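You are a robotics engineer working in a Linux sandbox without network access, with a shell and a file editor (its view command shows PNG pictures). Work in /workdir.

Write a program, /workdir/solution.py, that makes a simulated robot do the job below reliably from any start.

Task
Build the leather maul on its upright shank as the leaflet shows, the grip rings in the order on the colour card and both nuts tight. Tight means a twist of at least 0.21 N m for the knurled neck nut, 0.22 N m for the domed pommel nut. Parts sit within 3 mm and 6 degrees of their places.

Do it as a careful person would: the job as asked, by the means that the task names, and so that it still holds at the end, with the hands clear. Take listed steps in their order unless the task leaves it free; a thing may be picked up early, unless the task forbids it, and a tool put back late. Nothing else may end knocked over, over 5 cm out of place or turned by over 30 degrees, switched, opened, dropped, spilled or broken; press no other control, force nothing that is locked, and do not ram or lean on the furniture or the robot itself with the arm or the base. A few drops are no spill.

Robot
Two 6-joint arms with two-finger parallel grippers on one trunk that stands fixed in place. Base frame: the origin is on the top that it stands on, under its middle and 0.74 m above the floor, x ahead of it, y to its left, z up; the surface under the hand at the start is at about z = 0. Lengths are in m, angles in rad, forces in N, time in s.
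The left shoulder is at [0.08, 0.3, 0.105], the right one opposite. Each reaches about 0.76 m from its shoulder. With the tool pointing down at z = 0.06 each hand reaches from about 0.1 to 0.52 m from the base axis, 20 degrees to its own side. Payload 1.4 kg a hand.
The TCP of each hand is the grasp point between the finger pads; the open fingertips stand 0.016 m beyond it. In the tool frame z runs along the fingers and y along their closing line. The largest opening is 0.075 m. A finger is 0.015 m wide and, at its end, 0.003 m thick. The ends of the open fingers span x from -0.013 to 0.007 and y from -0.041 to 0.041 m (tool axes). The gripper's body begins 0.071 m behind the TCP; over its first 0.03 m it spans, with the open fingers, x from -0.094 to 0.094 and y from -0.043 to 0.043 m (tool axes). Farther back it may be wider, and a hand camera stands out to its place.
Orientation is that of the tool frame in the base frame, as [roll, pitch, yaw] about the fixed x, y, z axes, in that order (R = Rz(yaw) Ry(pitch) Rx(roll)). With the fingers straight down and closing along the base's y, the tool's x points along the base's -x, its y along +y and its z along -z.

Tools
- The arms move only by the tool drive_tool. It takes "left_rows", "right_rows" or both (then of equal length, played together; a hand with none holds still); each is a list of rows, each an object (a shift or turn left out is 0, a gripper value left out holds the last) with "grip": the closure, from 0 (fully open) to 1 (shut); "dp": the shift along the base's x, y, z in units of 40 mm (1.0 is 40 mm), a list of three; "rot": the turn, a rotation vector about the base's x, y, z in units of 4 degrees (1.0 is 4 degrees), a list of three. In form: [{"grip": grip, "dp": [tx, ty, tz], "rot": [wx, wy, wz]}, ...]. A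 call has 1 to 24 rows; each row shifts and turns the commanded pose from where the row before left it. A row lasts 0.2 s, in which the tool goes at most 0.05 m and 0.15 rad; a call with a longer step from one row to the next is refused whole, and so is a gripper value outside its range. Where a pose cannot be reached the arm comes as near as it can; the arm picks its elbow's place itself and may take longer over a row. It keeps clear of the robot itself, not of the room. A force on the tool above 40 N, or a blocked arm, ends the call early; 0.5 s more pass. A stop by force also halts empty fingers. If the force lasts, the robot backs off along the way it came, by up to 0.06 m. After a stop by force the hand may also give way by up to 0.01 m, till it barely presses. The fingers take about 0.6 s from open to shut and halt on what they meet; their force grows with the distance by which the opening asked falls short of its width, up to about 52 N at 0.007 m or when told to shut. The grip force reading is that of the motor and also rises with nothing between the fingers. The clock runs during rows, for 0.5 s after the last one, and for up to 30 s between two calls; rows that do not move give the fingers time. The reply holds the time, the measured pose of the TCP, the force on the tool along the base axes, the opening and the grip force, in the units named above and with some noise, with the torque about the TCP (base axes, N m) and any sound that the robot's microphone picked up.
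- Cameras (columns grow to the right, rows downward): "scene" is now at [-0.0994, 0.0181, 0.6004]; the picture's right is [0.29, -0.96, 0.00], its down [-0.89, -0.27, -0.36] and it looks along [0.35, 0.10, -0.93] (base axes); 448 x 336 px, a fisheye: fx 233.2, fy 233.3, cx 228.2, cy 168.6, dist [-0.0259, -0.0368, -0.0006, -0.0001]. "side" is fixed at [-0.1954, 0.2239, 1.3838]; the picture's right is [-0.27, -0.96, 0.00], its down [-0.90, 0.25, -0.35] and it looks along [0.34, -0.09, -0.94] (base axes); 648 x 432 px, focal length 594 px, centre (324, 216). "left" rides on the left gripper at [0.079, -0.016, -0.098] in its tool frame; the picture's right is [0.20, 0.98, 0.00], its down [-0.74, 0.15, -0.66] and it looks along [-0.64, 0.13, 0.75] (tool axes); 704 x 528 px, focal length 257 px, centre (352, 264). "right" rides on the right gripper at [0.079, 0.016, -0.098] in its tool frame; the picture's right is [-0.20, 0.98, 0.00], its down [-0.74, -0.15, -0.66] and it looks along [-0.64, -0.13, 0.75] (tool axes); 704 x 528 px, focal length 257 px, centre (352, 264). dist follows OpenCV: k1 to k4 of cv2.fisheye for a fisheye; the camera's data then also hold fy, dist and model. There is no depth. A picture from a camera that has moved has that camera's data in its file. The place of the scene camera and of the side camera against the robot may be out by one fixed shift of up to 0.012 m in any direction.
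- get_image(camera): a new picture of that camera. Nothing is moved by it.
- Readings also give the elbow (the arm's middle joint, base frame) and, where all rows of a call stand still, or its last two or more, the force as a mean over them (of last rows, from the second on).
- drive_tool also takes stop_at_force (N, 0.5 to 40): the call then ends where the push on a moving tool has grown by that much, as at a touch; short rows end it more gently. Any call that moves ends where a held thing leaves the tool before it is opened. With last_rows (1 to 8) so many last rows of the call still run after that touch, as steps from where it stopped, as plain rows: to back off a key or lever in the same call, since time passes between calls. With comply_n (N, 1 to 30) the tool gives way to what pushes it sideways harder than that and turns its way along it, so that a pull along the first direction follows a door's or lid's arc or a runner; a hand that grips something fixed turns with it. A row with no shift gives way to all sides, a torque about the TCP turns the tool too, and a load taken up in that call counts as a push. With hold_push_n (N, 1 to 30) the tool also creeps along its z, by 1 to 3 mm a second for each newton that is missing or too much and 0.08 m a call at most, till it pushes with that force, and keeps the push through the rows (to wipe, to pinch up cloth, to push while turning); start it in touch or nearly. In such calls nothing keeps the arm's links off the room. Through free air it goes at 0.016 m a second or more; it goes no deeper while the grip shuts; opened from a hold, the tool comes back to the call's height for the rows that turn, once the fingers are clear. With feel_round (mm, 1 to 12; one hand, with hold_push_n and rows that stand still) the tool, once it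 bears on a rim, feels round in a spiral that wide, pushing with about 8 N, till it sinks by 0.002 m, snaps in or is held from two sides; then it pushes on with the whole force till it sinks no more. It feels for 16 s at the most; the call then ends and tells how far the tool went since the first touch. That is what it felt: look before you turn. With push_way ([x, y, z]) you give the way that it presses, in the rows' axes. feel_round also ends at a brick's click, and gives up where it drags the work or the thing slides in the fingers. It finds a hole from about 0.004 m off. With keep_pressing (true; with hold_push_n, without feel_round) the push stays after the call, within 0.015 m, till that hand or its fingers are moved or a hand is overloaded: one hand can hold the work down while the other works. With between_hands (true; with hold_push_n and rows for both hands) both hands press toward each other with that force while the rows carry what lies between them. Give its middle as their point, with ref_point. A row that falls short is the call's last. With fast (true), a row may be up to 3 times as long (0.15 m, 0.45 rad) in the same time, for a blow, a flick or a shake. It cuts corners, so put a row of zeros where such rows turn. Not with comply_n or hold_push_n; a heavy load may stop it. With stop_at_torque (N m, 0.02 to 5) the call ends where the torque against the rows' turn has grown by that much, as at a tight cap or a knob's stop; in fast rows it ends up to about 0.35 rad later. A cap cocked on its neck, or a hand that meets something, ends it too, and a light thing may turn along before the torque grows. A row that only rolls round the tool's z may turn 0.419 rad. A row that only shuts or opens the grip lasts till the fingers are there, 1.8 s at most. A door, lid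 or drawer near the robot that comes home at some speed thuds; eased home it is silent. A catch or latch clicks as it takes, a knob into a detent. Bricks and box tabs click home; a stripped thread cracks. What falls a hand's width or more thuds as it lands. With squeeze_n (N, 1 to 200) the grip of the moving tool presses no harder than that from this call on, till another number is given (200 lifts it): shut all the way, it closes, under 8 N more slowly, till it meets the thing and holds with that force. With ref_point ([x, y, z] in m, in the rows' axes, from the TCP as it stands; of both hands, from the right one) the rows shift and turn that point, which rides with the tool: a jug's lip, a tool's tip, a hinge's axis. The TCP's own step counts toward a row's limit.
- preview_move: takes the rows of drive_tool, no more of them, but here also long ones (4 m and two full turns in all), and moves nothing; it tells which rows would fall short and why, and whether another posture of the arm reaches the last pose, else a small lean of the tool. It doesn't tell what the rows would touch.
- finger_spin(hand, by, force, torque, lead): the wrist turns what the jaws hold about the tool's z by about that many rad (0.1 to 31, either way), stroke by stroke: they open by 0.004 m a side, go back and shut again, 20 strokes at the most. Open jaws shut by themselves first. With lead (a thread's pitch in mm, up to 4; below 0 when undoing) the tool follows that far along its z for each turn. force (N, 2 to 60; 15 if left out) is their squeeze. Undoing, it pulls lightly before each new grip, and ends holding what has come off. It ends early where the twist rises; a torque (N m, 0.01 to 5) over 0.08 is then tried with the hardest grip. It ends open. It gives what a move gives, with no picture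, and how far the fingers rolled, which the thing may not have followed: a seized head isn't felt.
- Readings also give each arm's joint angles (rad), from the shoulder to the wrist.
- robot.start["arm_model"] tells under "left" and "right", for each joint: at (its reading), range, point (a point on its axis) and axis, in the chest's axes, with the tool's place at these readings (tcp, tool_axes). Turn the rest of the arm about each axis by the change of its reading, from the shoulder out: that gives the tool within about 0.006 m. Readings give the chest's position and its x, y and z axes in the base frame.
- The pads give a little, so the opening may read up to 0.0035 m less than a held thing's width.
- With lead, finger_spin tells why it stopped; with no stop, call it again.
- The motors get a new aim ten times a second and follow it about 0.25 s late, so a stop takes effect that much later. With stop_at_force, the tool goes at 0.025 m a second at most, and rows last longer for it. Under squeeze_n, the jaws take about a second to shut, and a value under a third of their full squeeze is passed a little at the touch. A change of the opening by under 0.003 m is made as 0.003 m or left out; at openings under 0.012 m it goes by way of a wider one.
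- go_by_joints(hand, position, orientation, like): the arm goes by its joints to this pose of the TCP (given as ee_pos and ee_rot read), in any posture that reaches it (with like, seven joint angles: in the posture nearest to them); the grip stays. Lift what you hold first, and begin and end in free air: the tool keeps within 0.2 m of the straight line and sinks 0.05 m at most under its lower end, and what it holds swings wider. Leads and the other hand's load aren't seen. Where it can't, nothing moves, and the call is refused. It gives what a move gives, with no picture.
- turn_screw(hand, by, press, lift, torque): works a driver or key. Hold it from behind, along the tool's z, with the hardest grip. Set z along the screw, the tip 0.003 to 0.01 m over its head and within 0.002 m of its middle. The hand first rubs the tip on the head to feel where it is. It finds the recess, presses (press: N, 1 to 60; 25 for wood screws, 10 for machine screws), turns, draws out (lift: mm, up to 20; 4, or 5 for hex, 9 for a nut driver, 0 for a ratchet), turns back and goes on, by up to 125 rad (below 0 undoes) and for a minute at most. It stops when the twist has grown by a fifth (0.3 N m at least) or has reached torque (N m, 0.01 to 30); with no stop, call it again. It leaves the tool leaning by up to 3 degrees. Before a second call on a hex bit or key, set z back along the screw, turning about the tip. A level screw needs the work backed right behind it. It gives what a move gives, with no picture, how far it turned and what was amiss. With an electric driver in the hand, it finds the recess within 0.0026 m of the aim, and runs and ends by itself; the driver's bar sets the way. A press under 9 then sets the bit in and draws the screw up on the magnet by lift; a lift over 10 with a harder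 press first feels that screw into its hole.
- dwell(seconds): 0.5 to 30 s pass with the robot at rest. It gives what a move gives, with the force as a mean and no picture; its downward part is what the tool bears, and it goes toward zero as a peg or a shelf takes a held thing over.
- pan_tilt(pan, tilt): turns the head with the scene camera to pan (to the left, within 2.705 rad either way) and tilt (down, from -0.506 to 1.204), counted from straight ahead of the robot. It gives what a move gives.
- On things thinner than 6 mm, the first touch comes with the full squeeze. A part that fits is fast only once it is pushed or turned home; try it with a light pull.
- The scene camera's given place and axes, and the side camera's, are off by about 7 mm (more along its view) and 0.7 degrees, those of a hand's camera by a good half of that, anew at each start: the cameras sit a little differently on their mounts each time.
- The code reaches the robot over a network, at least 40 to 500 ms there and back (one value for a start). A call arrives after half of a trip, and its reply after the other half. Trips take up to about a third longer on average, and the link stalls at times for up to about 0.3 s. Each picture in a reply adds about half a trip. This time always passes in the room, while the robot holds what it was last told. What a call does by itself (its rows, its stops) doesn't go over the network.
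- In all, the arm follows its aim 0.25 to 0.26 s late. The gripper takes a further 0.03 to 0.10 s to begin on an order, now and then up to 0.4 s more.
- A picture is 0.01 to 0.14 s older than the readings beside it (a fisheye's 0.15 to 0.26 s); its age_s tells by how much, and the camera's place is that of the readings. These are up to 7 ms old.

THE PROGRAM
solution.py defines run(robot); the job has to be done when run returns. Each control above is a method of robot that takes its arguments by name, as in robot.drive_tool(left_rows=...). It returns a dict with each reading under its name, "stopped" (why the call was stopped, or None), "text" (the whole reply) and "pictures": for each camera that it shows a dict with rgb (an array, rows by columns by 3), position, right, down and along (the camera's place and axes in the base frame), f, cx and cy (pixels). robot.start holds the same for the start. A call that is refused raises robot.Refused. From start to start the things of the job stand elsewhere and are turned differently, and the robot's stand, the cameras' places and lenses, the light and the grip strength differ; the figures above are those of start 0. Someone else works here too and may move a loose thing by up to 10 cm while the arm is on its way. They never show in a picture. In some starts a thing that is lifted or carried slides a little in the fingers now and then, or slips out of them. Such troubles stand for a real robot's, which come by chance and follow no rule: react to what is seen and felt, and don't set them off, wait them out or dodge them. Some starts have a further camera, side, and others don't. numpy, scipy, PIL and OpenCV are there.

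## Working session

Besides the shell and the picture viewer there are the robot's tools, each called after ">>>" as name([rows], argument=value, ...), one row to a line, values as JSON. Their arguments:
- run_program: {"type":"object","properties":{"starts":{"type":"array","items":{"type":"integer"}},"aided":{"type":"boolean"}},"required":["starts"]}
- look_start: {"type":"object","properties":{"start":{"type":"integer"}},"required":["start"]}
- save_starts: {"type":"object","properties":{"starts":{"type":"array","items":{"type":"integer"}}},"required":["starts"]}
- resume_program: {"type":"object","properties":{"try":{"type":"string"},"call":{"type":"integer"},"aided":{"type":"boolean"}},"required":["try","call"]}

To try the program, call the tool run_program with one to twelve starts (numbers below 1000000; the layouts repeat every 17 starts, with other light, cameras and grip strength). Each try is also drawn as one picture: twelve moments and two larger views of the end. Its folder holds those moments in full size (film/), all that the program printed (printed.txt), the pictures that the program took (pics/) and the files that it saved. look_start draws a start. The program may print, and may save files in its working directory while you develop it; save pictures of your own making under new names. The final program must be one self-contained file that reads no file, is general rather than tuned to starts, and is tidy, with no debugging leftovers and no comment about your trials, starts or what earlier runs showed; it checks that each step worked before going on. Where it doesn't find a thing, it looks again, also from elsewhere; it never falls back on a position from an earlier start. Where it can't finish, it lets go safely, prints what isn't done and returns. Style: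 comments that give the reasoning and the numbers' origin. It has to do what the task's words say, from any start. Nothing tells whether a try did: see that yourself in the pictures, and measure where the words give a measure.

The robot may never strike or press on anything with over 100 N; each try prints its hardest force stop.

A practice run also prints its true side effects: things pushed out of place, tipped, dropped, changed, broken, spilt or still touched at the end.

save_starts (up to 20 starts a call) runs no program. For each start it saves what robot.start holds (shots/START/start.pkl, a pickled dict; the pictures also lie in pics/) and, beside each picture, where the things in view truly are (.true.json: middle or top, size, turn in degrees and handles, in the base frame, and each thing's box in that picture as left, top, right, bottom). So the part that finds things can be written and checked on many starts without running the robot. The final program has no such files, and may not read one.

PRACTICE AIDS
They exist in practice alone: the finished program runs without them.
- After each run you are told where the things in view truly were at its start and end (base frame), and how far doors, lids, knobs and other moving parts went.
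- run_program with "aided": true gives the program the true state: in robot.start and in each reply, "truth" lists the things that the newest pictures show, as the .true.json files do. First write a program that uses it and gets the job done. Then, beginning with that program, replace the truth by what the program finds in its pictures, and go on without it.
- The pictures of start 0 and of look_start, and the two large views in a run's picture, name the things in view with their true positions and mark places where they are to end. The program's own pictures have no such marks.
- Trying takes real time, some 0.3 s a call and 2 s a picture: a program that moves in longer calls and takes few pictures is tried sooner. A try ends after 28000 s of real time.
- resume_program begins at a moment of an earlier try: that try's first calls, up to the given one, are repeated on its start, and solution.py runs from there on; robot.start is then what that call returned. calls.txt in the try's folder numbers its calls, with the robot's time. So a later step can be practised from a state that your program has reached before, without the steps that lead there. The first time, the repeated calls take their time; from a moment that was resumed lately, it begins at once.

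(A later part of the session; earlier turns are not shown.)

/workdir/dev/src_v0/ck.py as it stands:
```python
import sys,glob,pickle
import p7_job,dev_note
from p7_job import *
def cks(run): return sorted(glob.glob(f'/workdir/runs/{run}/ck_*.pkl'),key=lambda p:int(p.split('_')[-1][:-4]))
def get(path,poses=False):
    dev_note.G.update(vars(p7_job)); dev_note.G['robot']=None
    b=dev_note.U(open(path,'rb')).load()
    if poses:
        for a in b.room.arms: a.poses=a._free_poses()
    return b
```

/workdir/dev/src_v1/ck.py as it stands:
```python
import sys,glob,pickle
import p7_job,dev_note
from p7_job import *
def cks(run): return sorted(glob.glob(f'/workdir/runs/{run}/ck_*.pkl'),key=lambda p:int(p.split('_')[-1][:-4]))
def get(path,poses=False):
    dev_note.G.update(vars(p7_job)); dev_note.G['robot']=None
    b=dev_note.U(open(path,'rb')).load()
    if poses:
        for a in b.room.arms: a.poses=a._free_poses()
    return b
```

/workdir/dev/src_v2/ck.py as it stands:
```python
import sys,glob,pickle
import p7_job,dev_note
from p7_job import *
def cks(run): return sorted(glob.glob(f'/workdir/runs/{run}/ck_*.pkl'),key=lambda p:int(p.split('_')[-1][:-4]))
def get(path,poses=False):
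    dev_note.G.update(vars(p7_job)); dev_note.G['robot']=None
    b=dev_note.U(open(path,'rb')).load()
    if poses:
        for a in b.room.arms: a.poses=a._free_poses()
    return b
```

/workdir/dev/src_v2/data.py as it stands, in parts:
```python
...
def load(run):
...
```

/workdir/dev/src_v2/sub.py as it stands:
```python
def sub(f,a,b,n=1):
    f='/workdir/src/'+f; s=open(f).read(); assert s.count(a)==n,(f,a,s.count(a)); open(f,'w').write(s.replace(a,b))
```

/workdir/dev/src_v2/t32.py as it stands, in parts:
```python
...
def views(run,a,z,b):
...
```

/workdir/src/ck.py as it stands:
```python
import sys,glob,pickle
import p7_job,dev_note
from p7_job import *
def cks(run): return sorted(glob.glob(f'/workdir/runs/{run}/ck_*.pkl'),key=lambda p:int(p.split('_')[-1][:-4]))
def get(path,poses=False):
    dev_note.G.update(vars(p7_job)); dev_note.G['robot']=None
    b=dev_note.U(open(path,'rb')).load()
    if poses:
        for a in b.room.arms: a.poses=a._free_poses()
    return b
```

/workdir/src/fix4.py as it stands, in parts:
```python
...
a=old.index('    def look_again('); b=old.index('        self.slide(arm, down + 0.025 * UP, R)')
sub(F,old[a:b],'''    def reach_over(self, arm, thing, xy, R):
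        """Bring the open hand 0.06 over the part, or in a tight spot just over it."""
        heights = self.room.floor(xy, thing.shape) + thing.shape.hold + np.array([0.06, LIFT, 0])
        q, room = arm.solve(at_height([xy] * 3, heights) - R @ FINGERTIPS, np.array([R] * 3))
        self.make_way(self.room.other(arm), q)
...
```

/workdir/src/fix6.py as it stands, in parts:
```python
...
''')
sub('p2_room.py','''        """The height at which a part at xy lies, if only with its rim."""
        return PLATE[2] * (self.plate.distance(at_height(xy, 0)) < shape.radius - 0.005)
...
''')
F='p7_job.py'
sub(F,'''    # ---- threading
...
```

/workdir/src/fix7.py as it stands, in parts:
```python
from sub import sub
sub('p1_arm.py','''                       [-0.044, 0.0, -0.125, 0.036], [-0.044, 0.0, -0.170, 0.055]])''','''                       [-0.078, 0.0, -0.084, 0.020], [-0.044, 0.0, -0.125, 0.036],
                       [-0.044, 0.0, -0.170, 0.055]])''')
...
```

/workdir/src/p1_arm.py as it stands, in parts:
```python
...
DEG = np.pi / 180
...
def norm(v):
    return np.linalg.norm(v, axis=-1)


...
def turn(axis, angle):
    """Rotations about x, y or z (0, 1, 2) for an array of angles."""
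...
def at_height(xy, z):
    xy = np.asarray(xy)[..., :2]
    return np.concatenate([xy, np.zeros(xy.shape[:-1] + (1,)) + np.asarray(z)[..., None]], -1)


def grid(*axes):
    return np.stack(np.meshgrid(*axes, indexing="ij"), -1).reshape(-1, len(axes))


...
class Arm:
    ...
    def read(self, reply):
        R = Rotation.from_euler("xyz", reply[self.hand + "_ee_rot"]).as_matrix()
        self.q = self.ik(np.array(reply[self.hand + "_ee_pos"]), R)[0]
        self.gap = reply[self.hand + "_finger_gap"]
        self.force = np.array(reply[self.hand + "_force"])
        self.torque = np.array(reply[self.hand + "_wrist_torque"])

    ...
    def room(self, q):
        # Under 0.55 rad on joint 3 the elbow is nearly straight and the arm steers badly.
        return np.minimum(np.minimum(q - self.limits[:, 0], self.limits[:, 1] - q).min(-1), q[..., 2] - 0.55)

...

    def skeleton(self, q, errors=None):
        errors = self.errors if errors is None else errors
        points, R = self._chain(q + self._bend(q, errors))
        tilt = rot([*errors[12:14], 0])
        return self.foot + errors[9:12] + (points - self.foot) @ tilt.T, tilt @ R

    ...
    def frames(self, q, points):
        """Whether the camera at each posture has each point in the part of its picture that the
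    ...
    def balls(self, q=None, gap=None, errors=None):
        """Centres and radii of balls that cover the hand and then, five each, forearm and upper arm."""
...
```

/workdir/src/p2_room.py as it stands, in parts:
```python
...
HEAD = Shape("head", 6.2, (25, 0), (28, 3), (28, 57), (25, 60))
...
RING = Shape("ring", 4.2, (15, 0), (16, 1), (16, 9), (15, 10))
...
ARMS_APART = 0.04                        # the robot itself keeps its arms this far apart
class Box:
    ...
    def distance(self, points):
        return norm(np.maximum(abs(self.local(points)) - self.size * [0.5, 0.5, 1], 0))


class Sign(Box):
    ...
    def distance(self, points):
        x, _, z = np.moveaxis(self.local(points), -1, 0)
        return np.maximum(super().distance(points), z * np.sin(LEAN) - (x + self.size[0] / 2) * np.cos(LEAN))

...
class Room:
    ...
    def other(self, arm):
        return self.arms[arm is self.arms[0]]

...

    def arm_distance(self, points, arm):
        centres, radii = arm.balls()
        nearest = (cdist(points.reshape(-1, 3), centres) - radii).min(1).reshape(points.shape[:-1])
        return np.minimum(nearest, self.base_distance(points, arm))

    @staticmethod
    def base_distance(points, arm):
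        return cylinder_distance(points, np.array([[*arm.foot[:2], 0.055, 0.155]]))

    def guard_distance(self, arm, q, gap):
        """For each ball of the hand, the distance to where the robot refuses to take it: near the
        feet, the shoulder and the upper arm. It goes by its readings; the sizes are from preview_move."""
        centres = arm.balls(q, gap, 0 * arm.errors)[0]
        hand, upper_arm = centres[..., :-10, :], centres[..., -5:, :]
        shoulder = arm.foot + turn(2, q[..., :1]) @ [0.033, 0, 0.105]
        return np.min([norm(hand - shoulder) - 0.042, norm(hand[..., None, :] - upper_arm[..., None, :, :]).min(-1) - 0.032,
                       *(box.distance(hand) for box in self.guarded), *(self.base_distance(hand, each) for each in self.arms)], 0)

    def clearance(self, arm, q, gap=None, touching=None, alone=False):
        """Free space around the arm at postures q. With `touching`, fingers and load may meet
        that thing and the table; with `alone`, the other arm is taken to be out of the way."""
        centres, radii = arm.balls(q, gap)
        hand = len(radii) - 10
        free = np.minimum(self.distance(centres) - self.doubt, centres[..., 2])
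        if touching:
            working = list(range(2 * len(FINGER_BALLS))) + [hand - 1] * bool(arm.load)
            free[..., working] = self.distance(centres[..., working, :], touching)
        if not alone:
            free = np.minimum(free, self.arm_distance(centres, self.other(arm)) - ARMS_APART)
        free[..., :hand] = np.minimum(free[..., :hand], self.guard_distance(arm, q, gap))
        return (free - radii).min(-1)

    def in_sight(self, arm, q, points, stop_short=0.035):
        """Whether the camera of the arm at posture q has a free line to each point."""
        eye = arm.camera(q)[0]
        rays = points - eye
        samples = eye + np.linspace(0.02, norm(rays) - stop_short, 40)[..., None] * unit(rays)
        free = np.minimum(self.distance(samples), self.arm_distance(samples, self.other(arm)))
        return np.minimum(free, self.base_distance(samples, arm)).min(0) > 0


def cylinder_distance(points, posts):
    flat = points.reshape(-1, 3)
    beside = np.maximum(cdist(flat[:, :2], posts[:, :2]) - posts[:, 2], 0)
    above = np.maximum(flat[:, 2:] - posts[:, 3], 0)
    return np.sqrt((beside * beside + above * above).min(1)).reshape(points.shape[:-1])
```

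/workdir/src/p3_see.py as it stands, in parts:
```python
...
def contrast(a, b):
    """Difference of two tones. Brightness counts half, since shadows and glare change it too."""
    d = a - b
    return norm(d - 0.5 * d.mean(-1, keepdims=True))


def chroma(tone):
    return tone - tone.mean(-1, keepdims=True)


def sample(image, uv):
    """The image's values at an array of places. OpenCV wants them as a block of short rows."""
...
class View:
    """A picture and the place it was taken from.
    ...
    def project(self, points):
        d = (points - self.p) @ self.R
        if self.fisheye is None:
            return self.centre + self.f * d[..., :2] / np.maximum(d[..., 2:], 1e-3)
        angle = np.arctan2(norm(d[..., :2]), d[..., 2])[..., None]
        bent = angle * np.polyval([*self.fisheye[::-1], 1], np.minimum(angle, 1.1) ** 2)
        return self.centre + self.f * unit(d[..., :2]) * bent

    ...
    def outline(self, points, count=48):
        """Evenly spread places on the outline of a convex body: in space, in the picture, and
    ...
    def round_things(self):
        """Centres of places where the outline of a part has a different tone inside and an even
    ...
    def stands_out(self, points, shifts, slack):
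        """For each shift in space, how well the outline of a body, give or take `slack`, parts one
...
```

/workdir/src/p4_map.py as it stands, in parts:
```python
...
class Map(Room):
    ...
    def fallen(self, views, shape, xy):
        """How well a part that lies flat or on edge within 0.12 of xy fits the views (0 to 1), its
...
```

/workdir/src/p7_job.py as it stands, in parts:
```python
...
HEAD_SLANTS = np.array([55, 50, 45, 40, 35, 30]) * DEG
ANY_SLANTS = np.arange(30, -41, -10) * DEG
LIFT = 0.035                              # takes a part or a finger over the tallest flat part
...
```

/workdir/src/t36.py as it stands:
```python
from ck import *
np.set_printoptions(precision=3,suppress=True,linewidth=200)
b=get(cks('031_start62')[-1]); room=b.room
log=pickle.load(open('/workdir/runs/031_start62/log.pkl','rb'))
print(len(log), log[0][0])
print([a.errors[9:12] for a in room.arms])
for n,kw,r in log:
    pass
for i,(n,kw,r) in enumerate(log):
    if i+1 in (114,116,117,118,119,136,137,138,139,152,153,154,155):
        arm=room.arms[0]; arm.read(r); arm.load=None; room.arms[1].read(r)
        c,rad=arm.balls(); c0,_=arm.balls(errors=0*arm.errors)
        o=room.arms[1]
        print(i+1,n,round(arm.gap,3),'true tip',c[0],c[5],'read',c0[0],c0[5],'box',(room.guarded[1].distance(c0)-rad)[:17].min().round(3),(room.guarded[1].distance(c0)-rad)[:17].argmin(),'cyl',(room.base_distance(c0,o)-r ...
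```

```bash
cd /workdir/src; sed -i 's/if i+1 in (114,116,117,118,119,136,137,138,139,152,153,154,155)/if i in (114,116,117,118,119,136,137,138,139,152,153,154,155)/; s/print(i+1,n/print(i,n/' t36.py; python3 t36.py | cut -c1-330
```

```text
852 start
[array([ 0.003, -0.001, -0.002]), array([ 0.017,  0.001, -0.006])]
114 drive_tool 0.048 true tip [ 0.189 -0.27   0.048] [ 0.142 -0.249  0.047] read [ 0.18  -0.266  0.053] [ 0.133 -0.246  0.055] box 0.026 5 cyl 0.019 arm 0.019 9 [-0.12  -0.792  1.775  1.356 -0.009 -0.059] 
116 drive_tool 0.048 true tip [ 0.187 -0.269  0.032] [ 0.141 -0.247  0.032] read [ 0.179 -0.265  0.038] [ 0.132 -0.244  0.041] box 0.023 7 cyl 0.019 arm 0.019 9 [-0.12  -0.791  1.775  1.356 -0.009 -0.059] 
117 drive_tool 0.048 true tip [ 0.187 -0.272  0.016] [ 0.14  -0.251  0.016] read [ 0.178 -0.269  0.022] [ 0.131 -0.248  0.024] box 0.019 7 cyl 0.017 arm 0.017 9 [-0.12  -0.791  1.775  1.356 -0.009 -0.059]  of: [0.0, -2.618]
the right upper arm leant on something, up to 4 N
chest position: [0.0001, -0.0001, 0.105]
chest axes: [[1.0, 0.0, 0.0], [0.0, 1.0, 0.0], [0.0, 0.0, 1.0]]
head pan, tilt: [0.0, 1.0]
118 drive_tool 0.075 true tip [ 0.207 -0.278  0.017] [ 0.135 -0.246  0.016] read [ 0.198 -0.275  0.022] [ 0.126 -0.244  0.025] box 0.014 7 cyl 0.017 arm 0.017 9 [-0.12  -0.792  1.775  1.356 -0.009 -0.059] f: [0.175, -2.618]
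the right upper arm leant on something, up to 9 N
chest position: [0.0001, -0.0001, 0.105]
chest axes: [[1.0, 0.0, 0.0], [0.0, 1.0, 0.0], [0.0, 0.0, 1.0]]
head pan, tilt: [0.0, 1.0]
119 drive_tool 0.075 true tip [ 0.195 -0.275  0.059] [ 0.124 -0.241  0.059] read [ 0.187 -0.27   0.064] [ 0.115 -0.237  0.068] box 0.01 5 cyl 0.013 arm 0.013 9 [-0.12  -0.792  1.775  1.356 -0.009 -0.059] 
136 drive_tool 0.05 true tip [ 0.189 -0.27   0.014] [ 0.14  -0.248  0.013] read [ 0.18  -0.267  0.019] [ 0.131 -0.246  0.022] box 0.019 7 cyl 0.019 arm 0.019 9 [-0.123 -0.787  1.776  1.354 -0.017 -0.061] 
137 drive_tool 0.05 true tip [ 0.189 -0.27   0.014] [ 0.14  -0.248  0.013] read [ 0.18  -0.267  0.019] [ 0.131 -0.246  0.022] box 0.019 7 cyl 0.019 arm 0.019 9 [-0.123 -0.787  1.776  1.354 -0.017 -0.061] 
138 drive_tool 0.075 true tip [ 0.209 -0.277  0.016] [ 0.137 -0.245  0.014] read [ 0.201 -0.273  0.021] [ 0.128 -0.243  0.023] box 0.016 7 cyl 0.018 arm 0.018 9 [-0.123 -0.787  1.776  1.354 -0.017 -0.061] f: [0.175, -2.618]
the right upper arm leant on something, up to 7 N
chest position: [0.0001, -0.0001, 0.105]
chest axes: [[1.0, 0.0, 0.0], [0.0, 1.0, 0.0], [0.0, 0.0, 1.0]]
head pan, tilt: [0.0, 1.0]
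139 drive_tool 0.075 true tip [ 0.192 -0.274  0.06 ] [ 0.121 -0.24   0.06 ] read [ 0.184 -0.269  0.065] [ 0.113 -0.237  0.069] box 0.009 5 cyl 0.012 arm 0.012 9 [-0.123 -0.787  1.776  1.354 -0.017 -0.061] 
152 drive_tool 0.05 true tip [ 0.193 -0.257  0.048] [ 0.14  -0.255  0.049] read [ 0.184 -0.254  0.053] [ 0.131 -0.252  0.056] box 0.022 6 cyl 0.009 arm 0.009 9 [-0.126 -0.789  1.772  1.357 -0.019 -0.059] 
153 drive_tool 0.05 true tip [ 0.193 -0.259  0.036] [ 0.14  -0.256  0.036] read [ 0.184 -0.256  0.041] [ 0.131 -0.254  0.043] box 0.018 7 cyl 0.007 arm 0.007 9 [-0.126 -0.789  1.772  1.357 -0.019 -0.059] 
154 drive_tool 0.05 true tip [ 0.193 -0.26   0.032] [ 0.14  -0.257  0.032] read [ 0.184 -0.257  0.037] [ 0.131 -0.255  0.04 ] box 0.016 7 cyl 0.007 arm 0.007 9 [-0.126 -0.789  1.772  1.357 -0.019 -0.059] 
155 drive_tool 0.074 true tip [ 0.218 -0.259  0.033] [ 0.139 -0.257  0.032] read [ 0.209 -0.256  0.037] [ 0.131 -0.256  0.04 ] box 0.015 7 cyl 0.005 arm 0.005 9 [-0.126 -0.789  1.772  1.357 -0.019 -0.059] of: [0.0, -2.269]
the right upper arm leant on something, up to 10 N
chest position: [0.0001, -0.0001, 0.105]
chest axes: [[1.0, 0.0, 0.0], [0.0, 1.0, 0.0], [0.0, 0.0, 1.0]]
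head pan, tilt: [0.0, 1.0]
```

View /workdir/runs/031_start62/pics/181_left.png

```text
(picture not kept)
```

```bash
cd /workdir; cp -r src dev/src_v3; cd src; cat > fix8.py <<'E'
from sub import sub
sub('p2_room.py','''    def arm_distance(self, points, arm):
        centres, radii = arm.balls()
        nearest = (cdist(points.reshape(-1, 3), centres) - radii).min(1).reshape(points.shape[:-1])
        return np.minimum(nearest, self.base_distance(points, arm))

    @staticmethod
    def base_distance(points, arm):
        return cylinder_distance(points, np.array([[*arm.foot[:2], 0.055, 0.155]]))
''','''    def arm_distance(self, points, arm):
        centres, radii = arm.balls()
        nearest = (cdist(points.reshape(-1, 3), centres) - radii).min(1).reshape(points.shape[:-1])
        return np.minimum(nearest, base_distance(points, arm.true_foot()))
''')
sub('p2_room.py','''*(box.distance(hand) for box in self.guarded), *(self.base_distance(hand, each) for each in self.arms)], 0)''',
'''*(box.distance(hand) for box in self.guarded), base_distance(hand, arm.foot)], 0)''')
sub('p2_room.py','''        that thing and the table; with `alone`, the other arm is taken to be out of the way."""''',
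'''        that thing and the table; with `alone`, all of the other arm but its base is taken to be away."""''')
sub('p2_room.py','''        if not alone:
            free = np.minimum(free, self.arm_distance(centres, self.other(arm)) - ARMS_APART)
''','''        other = self.other(arm)
        apart = base_distance(centres, other.true_foot()) if alone else self.arm_distance(centres, other)
        free = np.minimum(free, apart - ARMS_APART)
''')
sub('p2_room.py','self.base_distance(samples, arm)','base_distance(samples, arm.true_foot())')
s=open('p2_room.py').read()
s+='''

def base_distance(points, foot):
    return cylinder_distance(points, np.array([[*foot[:2], 0.055, 0.155]]))
'''
open('p2_room.py','w').write(s)
sub('p1_arm.py','''    def skeleton(self, q, errors=None):''','''    def true_foot(self):
        return self.foot + self.errors[9:12]

    def skeleton(self, q, errors=None):''')
sub('p7_job.py','ANY_SLANTS = np.arange(30, -41, -10) * DEG','ANY_SLANTS = np.array([30, 20, 10, 0, -10, -20, -28, -35]) * DEG')
E
python3 fix8.py; export OMP_NUM_THREADS=1; (python3 t27.py 0 1 2 3 4 5 6 7 8 > /tmp/a.txt 2>&1 &) ; python3 t27.py 9 10 11 12 13 14 15 16 > /tmp/b.txt 2>&1; sleep 15; cat /tmp/a.txt /tmp/b.txt | cut -c1-300
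```

```text
0 [0.28 0.07] 2 rL0.3/8 sL-0.9>R0.6[p-35 [ 0.22 -0.28] y-19>-70 m0.8 [10, 1, 1]] |l55/110 |l55/110 1s
1 [0.28 0.03] 0 |l55/110 |l55/110 1s
2 [0.34 0.  ] 2 rR-0.7>L0.7[p-28 [0.16 0.2 ] y10>18 m0.8 [3, 1, 1]] rR-0.4>L0.2[p10 [ 0.28 -0.12] y-3>-62 m0.9 [12, 1, 1]] |l55/110 |l55/110 1s
3 [0.35 0.01] 0 |l55/110 |l55/110 1s
4 [0.33 0.21] 1 pL0.5/8 |l55/110 |l55/100 1s
5 [0.34 0.01] 1 nL0.1>R0.8[p10 [ 0.42 -0.08] y15>31 m0.9 [4, 1, 1]] |l55/110 |l55/110 1s
6 [0.33 0.  ] 0 |l55/110 |l55/110 1s
7 [0.34 0.01] 0 |l55/110 |l55/110 1s
8 [ 0.33 -0.19] 1 pR0.5/9 |r55/110 |r55/105 1s
9 [0.34 0.02] 2 rL0.5/NO rR-0.2>L0.3[p10 [0.42 0.12] y24>-48 m0.8 [4, 13, 3]] |l55/110 |l55/110 1s
10 [0.3  0.06] 1 rR0.4/10 |l55/110 |l55/110 1s
11 [0.34 0.01] 2 nL-0.4>R0.9[p-20 [ 0.18 -0.24] y-20>13 m0.6 [6, 1, 1]] pL0.0>L0.4[p0 [0.42 0.14] y41>-66 m0.7 None] |l55/110 |l55/110 1s
12 [0.34 0.01] 3 rL-1.4>R0.5[p-35 [ 0.22 -0.34] y-52>-91 m0.8 [8, 1, 1]] rR0.6/8 rL0.5/11 |l55/110 |l55/110 1s
13 [ 0.33 -0.19] 3 rR0.5/8 rR0.5/10 pR0.5/10 |r55/110 |r55/105 1s
14 [0.33 0.21] 1 pL0.5/12 |l55/110 |l55/100 1s
15 [0.32 0.  ] 0 |l55/110 |l55/110 1s
16 [ 0.28 -0.14] 3 rR-0.5>R0.9[p-20 [ 0.22 -0.34] y-72>-49 m0.7 [5, 1, 1]] sL0.3/10 pR0.4/10 |r55/110 |r55/100 1s
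```

```bash
cd /workdir/src; cat t32.py; cat > t37.py <<'E'
from ck import *
import json
from PIL import Image
np.set_printoptions(precision=3,suppress=True,linewidth=200)
b=get('/workdir/runs/031_start60/ck_171.pkl'); room=b.room
print(b.lost_at)
fs=sorted(glob.glob('/workdir/runs/031_start60/pics/*.json'),key=lambda f:int(f.split('/')[-1].split('_')[0]))
for f in fs[16:62]:
    d=json.load(open(f)); name=f.split('/')[-1]
    if 'scene' in name or 'side' in name: print(name); continue
    d['rgb']=np.array(Image.open(f[:-4]+'png').convert('RGB'))
    arm=room.arms['right' in name]; v=View(d,arm,room.table_colour)
    out=[]
    for xy in ([.209,-.109],[.223,-.139]):
        out.append(bool(arm.frames(v.q,at_height(np.array([xy]),0))[0][0]))
    rt=[(round(float(s),2),sh.name[0],p[:2].round(3)) for s,sh,p in v.round_things() if norm(p[:2]-[.215,-.12])<.05]
    print(name,out,round(norm(v.p-[.215,-.12,0]),2),rt[:3])
E
python3 t37.py | cut -c1-200
```

```text
from ck import *
sys.path.insert(0,'/workdir/dev'); import pics
np.set_printoptions(precision=3,suppress=True,linewidth=200)
def views(run,a,z,b):
    log,P=pics.runlog(run) if False else (None,None)
    import json,os
    out=[]
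    for f in sorted(glob.glob(f'/workdir/runs/{run}/pics/*.png'),key=lambda f:int(os.path.basename(f).split('_')[0])):
        n,cam=os.path.basename(f)[:-4].split('_')
        if a<=int(n)<=z and cam in('left','right'):
            c=json.load(open(f[:-4]+'.json')); c['rgb']=cv2.cvtColor(cv2.imread(f),cv2.COLOR_BGR2RGB)
            v=View(c,b.room.arms[cam=='right'],b.room.table_colour); v.rgb=c['rgb']; v.n=int(n); out.append(v)
    return out
if __name__=='__main__':
    L=cks('025_start36'); b=get([p for p in L if int(p.split('_')[-1][:-4])>570][0])
    V=views('025_start36',576,665,b); T=[]
    for v in V[:18]:
        u,w=v.project(np.array([.221,.164,.016])).astype(int)
        im=cv2.getRectSubPix(v.rgb,(110,110),(float(u),float(w))); im=cv2.resize(im,(220,220),interpolation=cv2.INTER_CUBIC)
        cv2.putText(im,f'{v.n}{v.arm.hand[0]}',(2,14),0,.5,(255,255,0)); T.append(im)
    while len(T)%6: T.append(T[0]*0)
    cv2.imwrite('/workdir/view/a.png',np.vstack([np.hstack(T[i:i+6]) for i in range(0,len(T),6)])[...,::-1])
[ 0.232 -0.018]
051_right.json [False, False] 0.28 []
055_right.json [False, False] 0.22 []
058_right.json [True, True] 0.28 []
062_left.json [False, False] 0.5 []
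066_right.json [False, False] 0.22 []
085_right.json [True, False] 0.28 []
089_left.json [True, False] 0.31 []
094_scene.json
096_right.json [False, False] 0.25 []
100_left.json [False, False] 0.54 []
104_right.json [True, True] 0.34 []
106_right.json [True, True] 0.26 [(0.42, 'h', array([ 0.226, -0.126]))]
110_left.json [False, False] 0.32 []
115_right.json [False, False] 0.19 []
120_left.json [False, False] 0.31 []
123_right.json [False, False] 0.25 []
128_scene.json
131_scene.json
134_scene.json
136_right.json [False, False] 0.35 []
138_right.json [False, False] 0.24 []
142_left.json [False, False] 0.56 []
144_left.json [True, True] 0.32 [(0.36, 'r', array([ 0.206, -0.138]))]
148_right.json [False, False] 0.29 []
153_left.json [True, True] 0.29 [(0.51, 'h', array([ 0.222, -0.134]))]
156_left.json [False, False] 0.37 []
160_right.json [False, False] 0.31 []
164_scene.json
167_scene.json
170_scene.json
172_right.json [False, False] 0.36 []
175_left.json [False, False] 0.4 []
179_right.json [False, False] 0.41 []
182_left.json [False, False] 0.63 []
184_left.json [False, False] 0.54 []
190_right.json [False, False] 0.26 []
194_left.json [True, False] 0.31 [(0.36, 'r', array([ 0.206, -0.138]))]
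197_left.json [True, False] 0.38 [(0.46, 'h', array([ 0.218, -0.122]))]
201_right.json [True, True] 0.25 [(0.41, 'h', array([ 0.226, -0.126]))]
203_right.json [True, False] 0.25 [(0.39, 'h', array([ 0.234, -0.142]))]
205_right.json [False, False] 0.19 []
212_left.json [True, True] 0.34 []
219_right.json [False, False] 0.29 []
235_right.json [False, False] 0.28 []
236_left.json [False, False] 0.44 []
242_right.json [False, False] 0.27 []
```

```bash
cd /workdir/src; cat > t38.py <<'E'
from t32 import *
SP=at_height(grid(np.arange(0,0.62,0.004),np.arange(-0.64,0.64,0.004)),0.002).reshape(155,320,3)
def shown(v):
    fr=v.arm.frames(v.q,SP.reshape(-1,3))[0].reshape(SP.shape[:2])
    return np.where(fr&(norm(SP-v.p)<0.5),sample(v.table,v.project(SP)),np.nan)
def stray(room,S,shape,show=None):
    S=np.array(S); n=np.isfinite(S).sum(0); bare=np.nan_to_num(S).max(0)
    covered=((1-bare)*(n>1)).astype(np.float32)
    inner=cv2.GaussianBlur(covered,(0,0),shape.radius/3/0.004)
    r=(shape.bulk+0.008)/0.004; k=np.zeros((41,41),np.float32); cv2.circle(k,(20,20),int(r),1,2); k/=k.sum()
    ring=cv2.filter2D(bare.astype(np.float32),-1,k)
    score=inner*ring**2*(room.distance(SP)>0.008)
    pk=(score==maximum_filter(score,9))&(score>.1); o=np.argsort(-score[pk])[:4]
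    if show: cv2.imwrite(show,cv2.resize(np.vstack([np.dstack([covered,bare,score])[::-1,::-1]]),None,fx=3,fy=3)*255)
    return [(round(float(s),2),p[:2].round(3)) for s,p in zip(score[pk][o],SP[pk][o])]
if __name__=='__main__':
    b=get('/workdir/runs/031_start60/ck_171.pkl'); room=b.room; room.things=[t for t in room.things if t.sightings]
    V=views('031_start60',96,190,b); S=[shown(v) for v in V]; print(len(V))
    for n in(4,8,12,len(V)): print(n,stray(room,S[:n],HEAD,'/workdir/view/a.png'),stray(room,S[:n],RING))
    L=cks('025_start36'); b=get([p for p in L if int(p.split('_')[-1][:-4])>570][0]); room=b.room; room.things=[t for t in room.things if t.sightings]
    V=views('025_start36',576,700,b); S=[shown(v) for v in V]; print(len(V),b.lost_at,'true .221 .164')
    for n in(4,8,12,len(V)): print(n,stray(room,S[:n],RING,'/workdir/view/b.png'))
E
python3 t38.py | cut -c1-400
```

```text
22
4 [(0.56, array([ 0.248, -0.124])), (0.19, array([ 0.296, -0.12 ])), (0.14, array([ 0.304, -0.056])), (0.14, array([0.22 , 0.232]))] [(0.22, array([ 0.248, -0.108])), (0.14, array([ 0.296, -0.116])), (0.14, array([ 0.236, -0.148]))]
8 [(0.56, array([ 0.248, -0.124])), (0.25, array([ 0.432, -0.048])), (0.25, array([0.132, 0.032])), (0.23, array([ 0.248, -0.64 ]))] [(0.23, array([ 0.26 , -0.616])), (0.22, array([ 0.248, -0.108])), (0.2, array([0.132, 0.032])), (0.16, array([ 0.428, -0.044]))]
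12 [(0.68, array([ 0.236, -0.136])), (0.33, array([ 0.308, -0.64 ])), (0.27, array([ 0.432, -0.048])), (0.21, array([0.36 , 0.176]))] [(0.49, array([ 0.208, -0.148])), (0.3, array([0.188, 0.636])), (0.24, array([ 0.26 , -0.616])), (0.17, array([ 0.428, -0.044]))]
22 [(0.7, array([ 0.236, -0.132])), (0.37, array([0.472, 0.132])), (0.36, array([ 0.612, -0.64 ])), (0.35, array([ 0.56, -0.64]))] [(0.5, array([ 0.208, -0.148])), (0.32, array([0.252, 0.636])), (0.31, array([0.284, 0.636])), (0.31, array([0.204, 0.636]))]
27 [0.121 0.24 ] true .221 .164
4 [(0.39, array([0.424, 0.132])), (0.24, array([0.432, 0.076])), (0.18, array([0.388, 0.032])), (0.16, array([0.584, 0.   ]))]
8 [(0.74, array([0.24 , 0.032])), (0.56, array([0.42 , 0.132])), (0.4, array([ 0.432, -0.112])), (0.19, array([0.592, 0.06 ]))]
12 [(0.73, array([0.24 , 0.024])), (0.4, array([ 0.432, -0.112])), (0.3, array([ 0.   , -0.068])), (0.2, array([0.596, 0.128]))]
27 [(0.4, array([ 0.432, -0.112])), (0.34, array([ 0.   , -0.068])), (0.22, array([0.032, 0.444])), (0.2, array([0.596, 0.128]))][ WARN:0@1.802] global loadsave.cpp:1063 imwrite_ Unsupported depth image for selected encoder is fallbacked to CV_8U.
```

```bash
cd /workdir/src; python3 t32.py; python3 -c "
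import cv2,numpy as np
a=cv2.imread('/workdir/view/a.png');b=cv2.imread('/workdir/view/b.png')
a=cv2.resize(a,(960,480));cv2.imwrite('/workdir/view/c.png',np.vstack([b,a]))"; python3 drops.py 02 | cut -c1-200
```

```text
/020_start3 704 domed pommel nut hand at [ 0.328 -0.004  0.25 ] False -> None None
/020_start3 709 domed pommel nut hand at [ 0.325 -0.008  0.253] False -> None None
/020_start3 714 domed pommel nut hand at [ 0.328 -0.002  0.249] False -> None None
/020_start3 719 domed pommel nut hand at [ 0.327 -0.004  0.25 ] False -> None None
/020_start3 729 domed pommel nut hand at [ 0.327 -0.007  0.253] False -> None None
/020_start3 734 domed pommel nut hand at [ 0.328 -0.004  0.25 ] False -> None None
/020_start3 739 domed pommel nut hand at [ 0.325 -0.005  0.251] False -> None None
/020_start3 744 domed pommel nut hand at [ 0.324 -0.006  0.251] False -> None None
/020_start3 749 domed pommel nut hand at [ 0.33  -0.003  0.247] False -> None None
/020_start3 754 domed pommel nut hand at [ 0.325 -0.006  0.25 ] False -> None None
/021_start0 263 wide brass washer hand at [0.28  0.061 0.107] False -> None None
/023_start0 94 wide brass washer hand at [0.233 0.39  0.053] False -> None None
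/023_start0 680 domed pommel nut hand at [0.133 0.046 0.158] False -> (array([0.12 , 0.066, 0.011]), 0) (array([0.12 , 0.066, 0.011]), 0)
023_start19 322 leather grip ring hand at [0.206 0.05  0.07 ] False -> (array([0.223, 0.075, 0.005]), 0) (array([0.223, 0.075, 0.005]), 0)
023_start19 336 leather grip ring hand at [0.211 0.068 0.062] False -> None None
023_start19 531 leather grip ring hand at [0.269 0.048 0.25 ] True -> (array([0.268, 0.028, 0.005]), 0) (array([0.268, 0.028, 0.005]), 0)
024_start38 289 wide brass washer hand at [0.329 0.217 0.118] False -> (array([0.336, 0.206, 0.086]), 6) (array([0.337, 0.207, 0.086]), 7)
024_start38 294 wide brass washer hand at [0.32  0.218 0.116] False -> None None
024_start38 299 wide brass washer hand at [0.321 0.22  0.116] False -> None None
024_start38 306 wide brass washer hand at [0.321 0.219 0.116] False -> None None
024_start38 310 wide brass washer hand at [0.32  0.214 0.116] False -> (array([0.34 , 0.206, 0.087]), 9) (array([0.34 , 0.206, 0.087]), 9)
024_start38 315 wide brass washer hand at [0.321 0.213 0.117] False -> None None
024_start38 320 wide brass washer hand at [0.321 0.213 0.117] False -> None None
024_start38 348 knurled neck nut hand at [0.304 0.219 0.13 ] False -> (array([0.335, 0.213, 0.096]), 4) (array([0.335, 0.213, 0.096]), 4)
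024_start50 102 wide brass washer hand at [ 0.312 -0.053  0.182] False -> (array([ 0.346, -0.039,  0.004]), 0) (array([ 0.346, -0.039,  0.004]), 0)
024_start50 124 wide brass washer hand at [ 0.311 -0.063  0.182] False -> (array([ 0.34 , -0.057,  0.004]), 0) (array([ 0.34 , -0.057,  0.004]), 0)
024_start50 655 domed pommel nut hand at [ 0.241 -0.202  0.239] True -> (array([ 0.441, -0.685,  0.018]), 97) (array([-0.417, -0.341, -0.729]), 180)
025_start36 404 leather grip ring hand at [0.238 0.025 0.186] True -> (array([0.25 , 0.031, 0.005]), 0) (array([0.25 , 0.031, 0.005]), 0)
025_start36 575 leather grip ring hand at [0.219 0.146 0.112] False -> (array([0.221, 0.164, 0.016]), 90) (array([0.221, 0.164, 0.016]), 90)
027_start36 0 leather grip ring hand at [ 0.205 -0.368  0.279] False -> (array([0.33 , 0.01 , 0.157]), 0) (array([0.472, 0.051, 0.005]), 0)
029_start36 192 leather grip ring hand at [0.251 0.096 0.059] False -> (array([0.254, 0.115, 0.005]), 0) (array([0.254, 0.115, 0.005]), 0)
```

View /workdir/view/c.png

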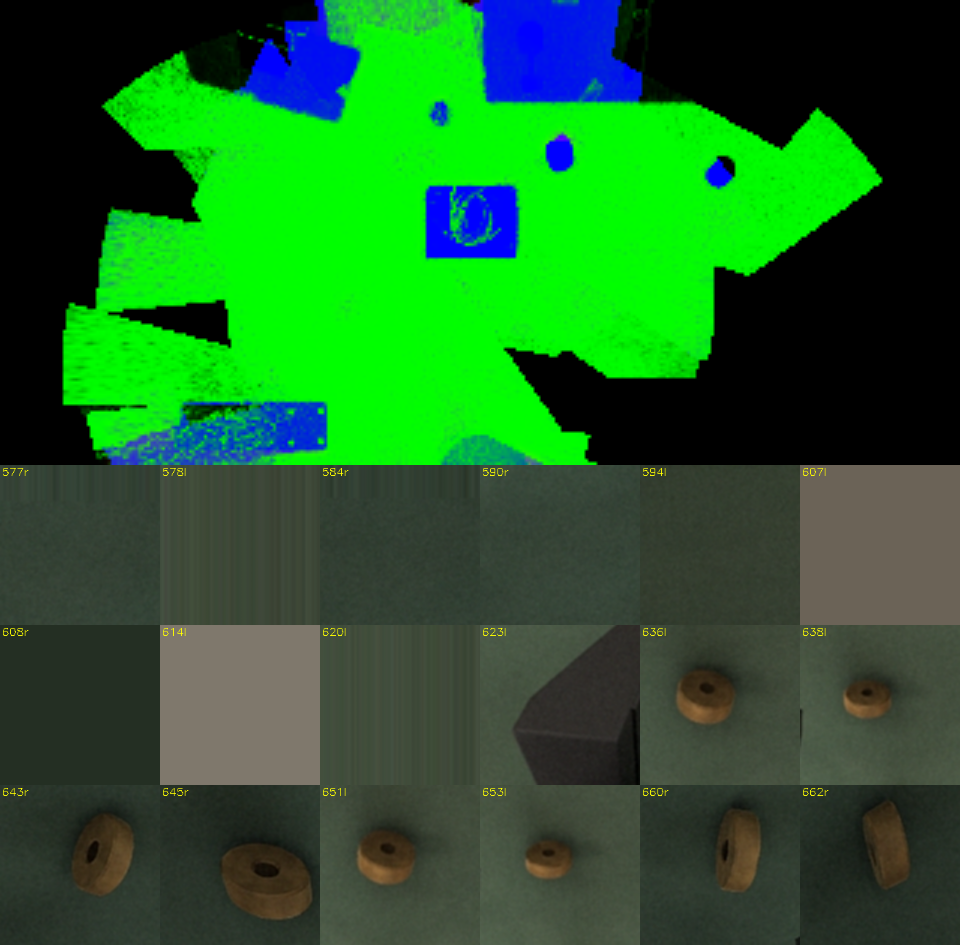

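```bash
cd /workdir/src; sed -i "s/,0.002).reshape(155/,0.007).reshape(155/; s/576,700,b/630,760,b/" t38.py; python3 t38.py 2>&1 | cut -c1-300
```

```text
[ WARN:0@1.748] global loadsave.cpp:1063 imwrite_ Unsupported depth image for selected encoder is fallbacked to CV_8U.
22
4 [(0.58, array([ 0.248, -0.128])), (0.17, array([0.224, 0.152])), (0.16, array([0.208, 0.288])), (0.16, array([ 0.304, -0.056]))] [(0.22, array([ 0.248, -0.108])), (0.14, array([ 0.232, -0.152]))]
8 [(0.58, array([ 0.248, -0.128])), (0.34, array([ 0.436, -0.24 ])), (0.27, array([0.424, 0.136])), (0.26, array([0.36 , 0.176]))] [(0.23, array([ 0.256, -0.608])), (0.22, array([ 0.248, -0.108])), (0.22, array([ 0.436, -0.24 ])), (0.18, array([0.424, 0.14 ]))]
12 [(0.66, array([ 0.232, -0.136])), (0.46, array([0.2  , 0.636])), (0.34, array([ 0.436, -0.24 ])), (0.27, array([0.424, 0.136]))] [(0.51, array([0.196, 0.636])), (0.35, array([ 0.204, -0.144])), (0.22, array([ 0.256, -0.612])), (0.22, array([ 0.436, -0.24 ]))]
22 [(0.68, array([ 0.232, -0.132])), (0.52, array([0.244, 0.636])), (0.28, array([0.424, 0.136])), (0.27, array([ 0.436, -0.252]))] [(0.54, array([0.24 , 0.636])), (0.51, array([0.196, 0.636])), (0.5, array([0.272, 0.636])), (0.39, array([ 0.204, -0.148]))]
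33 [0.121 0.24 ] true .221 .164
4 [(0.79, array([0.212, 0.164])), (0.26, array([ 0.004, -0.064])), (0.14, array([0.46, 0.24])), (0.12, array([0.444, 0.188]))]
8 [(0.79, array([0.212, 0.164])), (0.44, array([ 0.  , -0.08])), (0.27, array([0.448, 0.2  ])), (0.16, array([0. , 0.2]))]
12 [(0.81, array([0.212, 0.164])), (0.43, array([ 0.   , -0.076])), (0.23, array([0.448, 0.2  ])), (0.17, array([0. , 0.2]))]
33 [(0.78, array([0.212, 0.164])), (0.36, array([ 0.432, -0.116])), (0.3, array([ 0.   , -0.068])), (0.2, array([0.548, 0.072]))]
```

```bash
cd /workdir/src; cat > t39.py <<'E'
from t32 import *
import time
b=get('/workdir/runs/031_start60/ck_171.pkl'); room=b.room; room.things=[t for t in room.things if t.sightings]
V=views('031_start60',96,215,b); V=[v for v in V if v.arm.frames(v.q,np.array([[.223,-.139,0]]))[0][0]]
print([v.n for v in V])
for S in (V[:3],V[-3:],V[:5],V):
    t=time.time(); print(room.fallen(S,HEAD,np.array([.232,-.132])),round(time.time()-t,1))
log=pickle.load(open('/workdir/runs/031_start60/log.pkl','rb'))
for n,kw,r in log[::-1]:
    T=r.get('truth') or []
    h=[t for t in (T.values() if isinstance(T,dict) else T) if 'head' in t['name']]
    if h: print(h); break
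E
python3 t39.py | cut -c1-400
```

```text
[104, 106, 144, 153, 201, 212]
(np.float64(0.229902483522892), array([ 0.224, -0.139,  0.028]), array([0.866, 0.5  , 0.   ])) 0.7
(np.float64(0.345546414454778), array([ 0.224, -0.138,  0.028]), array([0.866, 0.5  , 0.   ])) 0.7
(np.float64(0.2813012018799782), array([ 0.224, -0.139,  0.028]), array([0.866, 0.5  , 0.   ])) 1.3
(np.float64(0.282768956075112), array([ 0.224, -0.139,  0.028]), array([0.866, 0.5  , 0.   ])) 1.5
[{'name': 'maul head', 'centre': [0.223, -0.139, 0.028], 'size': [0.056, 0.056, 0.06], 'yaw': -64.0, 'tilt': 90, 'foot_top_z': [-0.012, 0.068]}]
```

```bash
cd /workdir/src; cat >> t39.py <<'E'
R=turn(2,26*DEG)@turn(1,np.pi/2); P=np.array([.224,-.139,.028])+HEAD.points@R.T; T=[]
for v in V:
    rim,uv,nm=v.outline(P,24); inner,outer=(sample(v.tone,uv+k*1.5*nm) for k in(-1,1))
    print(v.n,v.stands_out(P,np.zeros((1,3)),.0007).round(2),'con',np.tanh(contrast(inner,outer)/.25).mean().round(2),'nt',(1-sample(v.table,uv-1.5*nm)).mean().round(2),'even',np.exp(-(norm(chroma(inner-inner.mean(0)))/.3)**2).mean().round(2))
    c=uv.mean(0); im=cv2.getRectSubPix(v.rgb,(130,130),tuple(map(float,c))); im=cv2.resize(im,(260,260),interpolation=cv2.INTER_CUBIC)
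    for u in uv: cv2.circle(im,tuple(((u-c)*2+130).astype(int)),1,(255,0,0))
    T.append(im)
cv2.imwrite('/workdir/view/a.png',np.vstack([np.hstack(T[:3]),np.hstack(T[3:])])[...,::-1])
E
python3 t39.py | tail -6| cut -c1-400; grep -h "fallen" ../runs/0*/notes.txt | cut -c1-100
```

```text
104 [0.24] con 0.64 nt 0.95 even 0.96
106 [0.28] con 0.73 nt 0.98 even 0.98
144 [0.18] con 0.61 nt 0.83 even 0.94
153 [0.56] con 0.81 nt 0.94 even 0.97
201 [0.22] con 0.72 nt 0.93 even 0.98
212 [0.3] con 0.64 nt 0.77 even 0.91
[1222s #680] fallen 5 0.66 [0.21 0.16 0.02] [-0.5   0.87  0.  ]
[1006s #594] fallen 5 0.301 [0.28 0.06 0.01] [0. 0. 1.]
[1296s #715] fallen 5 0.454 [0.29 0.06 0.01] [0. 0. 1.]
[1711s #911] fallen 5 0.362 [0.31 0.08 0.01] [0. 0. 1.]
[2067s #1077] fallen 5 0.183 [ 0.28 -0.01  0.02] [1. 0. 0.]
[2353s #1198] fallen 5 0.19 [0.28 0.06 0.02] [1. 0. 0.]
[2623s #1315] fallen 5 0.182 [0.28 0.06 0.02] [-0.97  0.26  0.  ]
[386s #171] fallen 5 0.111 [ 0.31 -0.03  0.04] [-0.26  0.97  0.  ]
[727s #331] fallen 5 0.113 [0.29 0.   0.03] [1. 0. 0.]
[1015s #456] fallen 5 0.122 [ 0.29 -0.    0.03] [1. 0. 0.]
[1300s #578] fallen 5 0.129 [ 0.29 -0.    0.03] [1. 0. 0.]
[1584s #700] fallen 5 0.135 [0.29 0.03 0.03] [1. 0. 0.]
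[1876s #825] fallen 5 0.164 [0.31 0.06 0.03] [-0.26  0.97  0.  ]
[2157s #947] fallen 5 0.125 [0.29 0.03 0.03] [1. 0. 0.]
[2439s #1068] fallen 5 0.138 [ 0.38 -0.01  0.03] [0.5  0.87 0.  ]
[394s #192] fallen 5 0.083 [ 0.18 -0.24  0.01] [0. 0. 1.]
[1008s #564] fallen 5 0.78 [ 0.18 -0.28  0.01] [0. 0. 1.]
[274s #146] fallen 5 0.195 [ 0.3  -0.19  0.01] [0. 0. 1.]
[1446s #775] fallen 5 0.606 [ 0.18 -0.26  0.  ] [0. 0. 1.]
```

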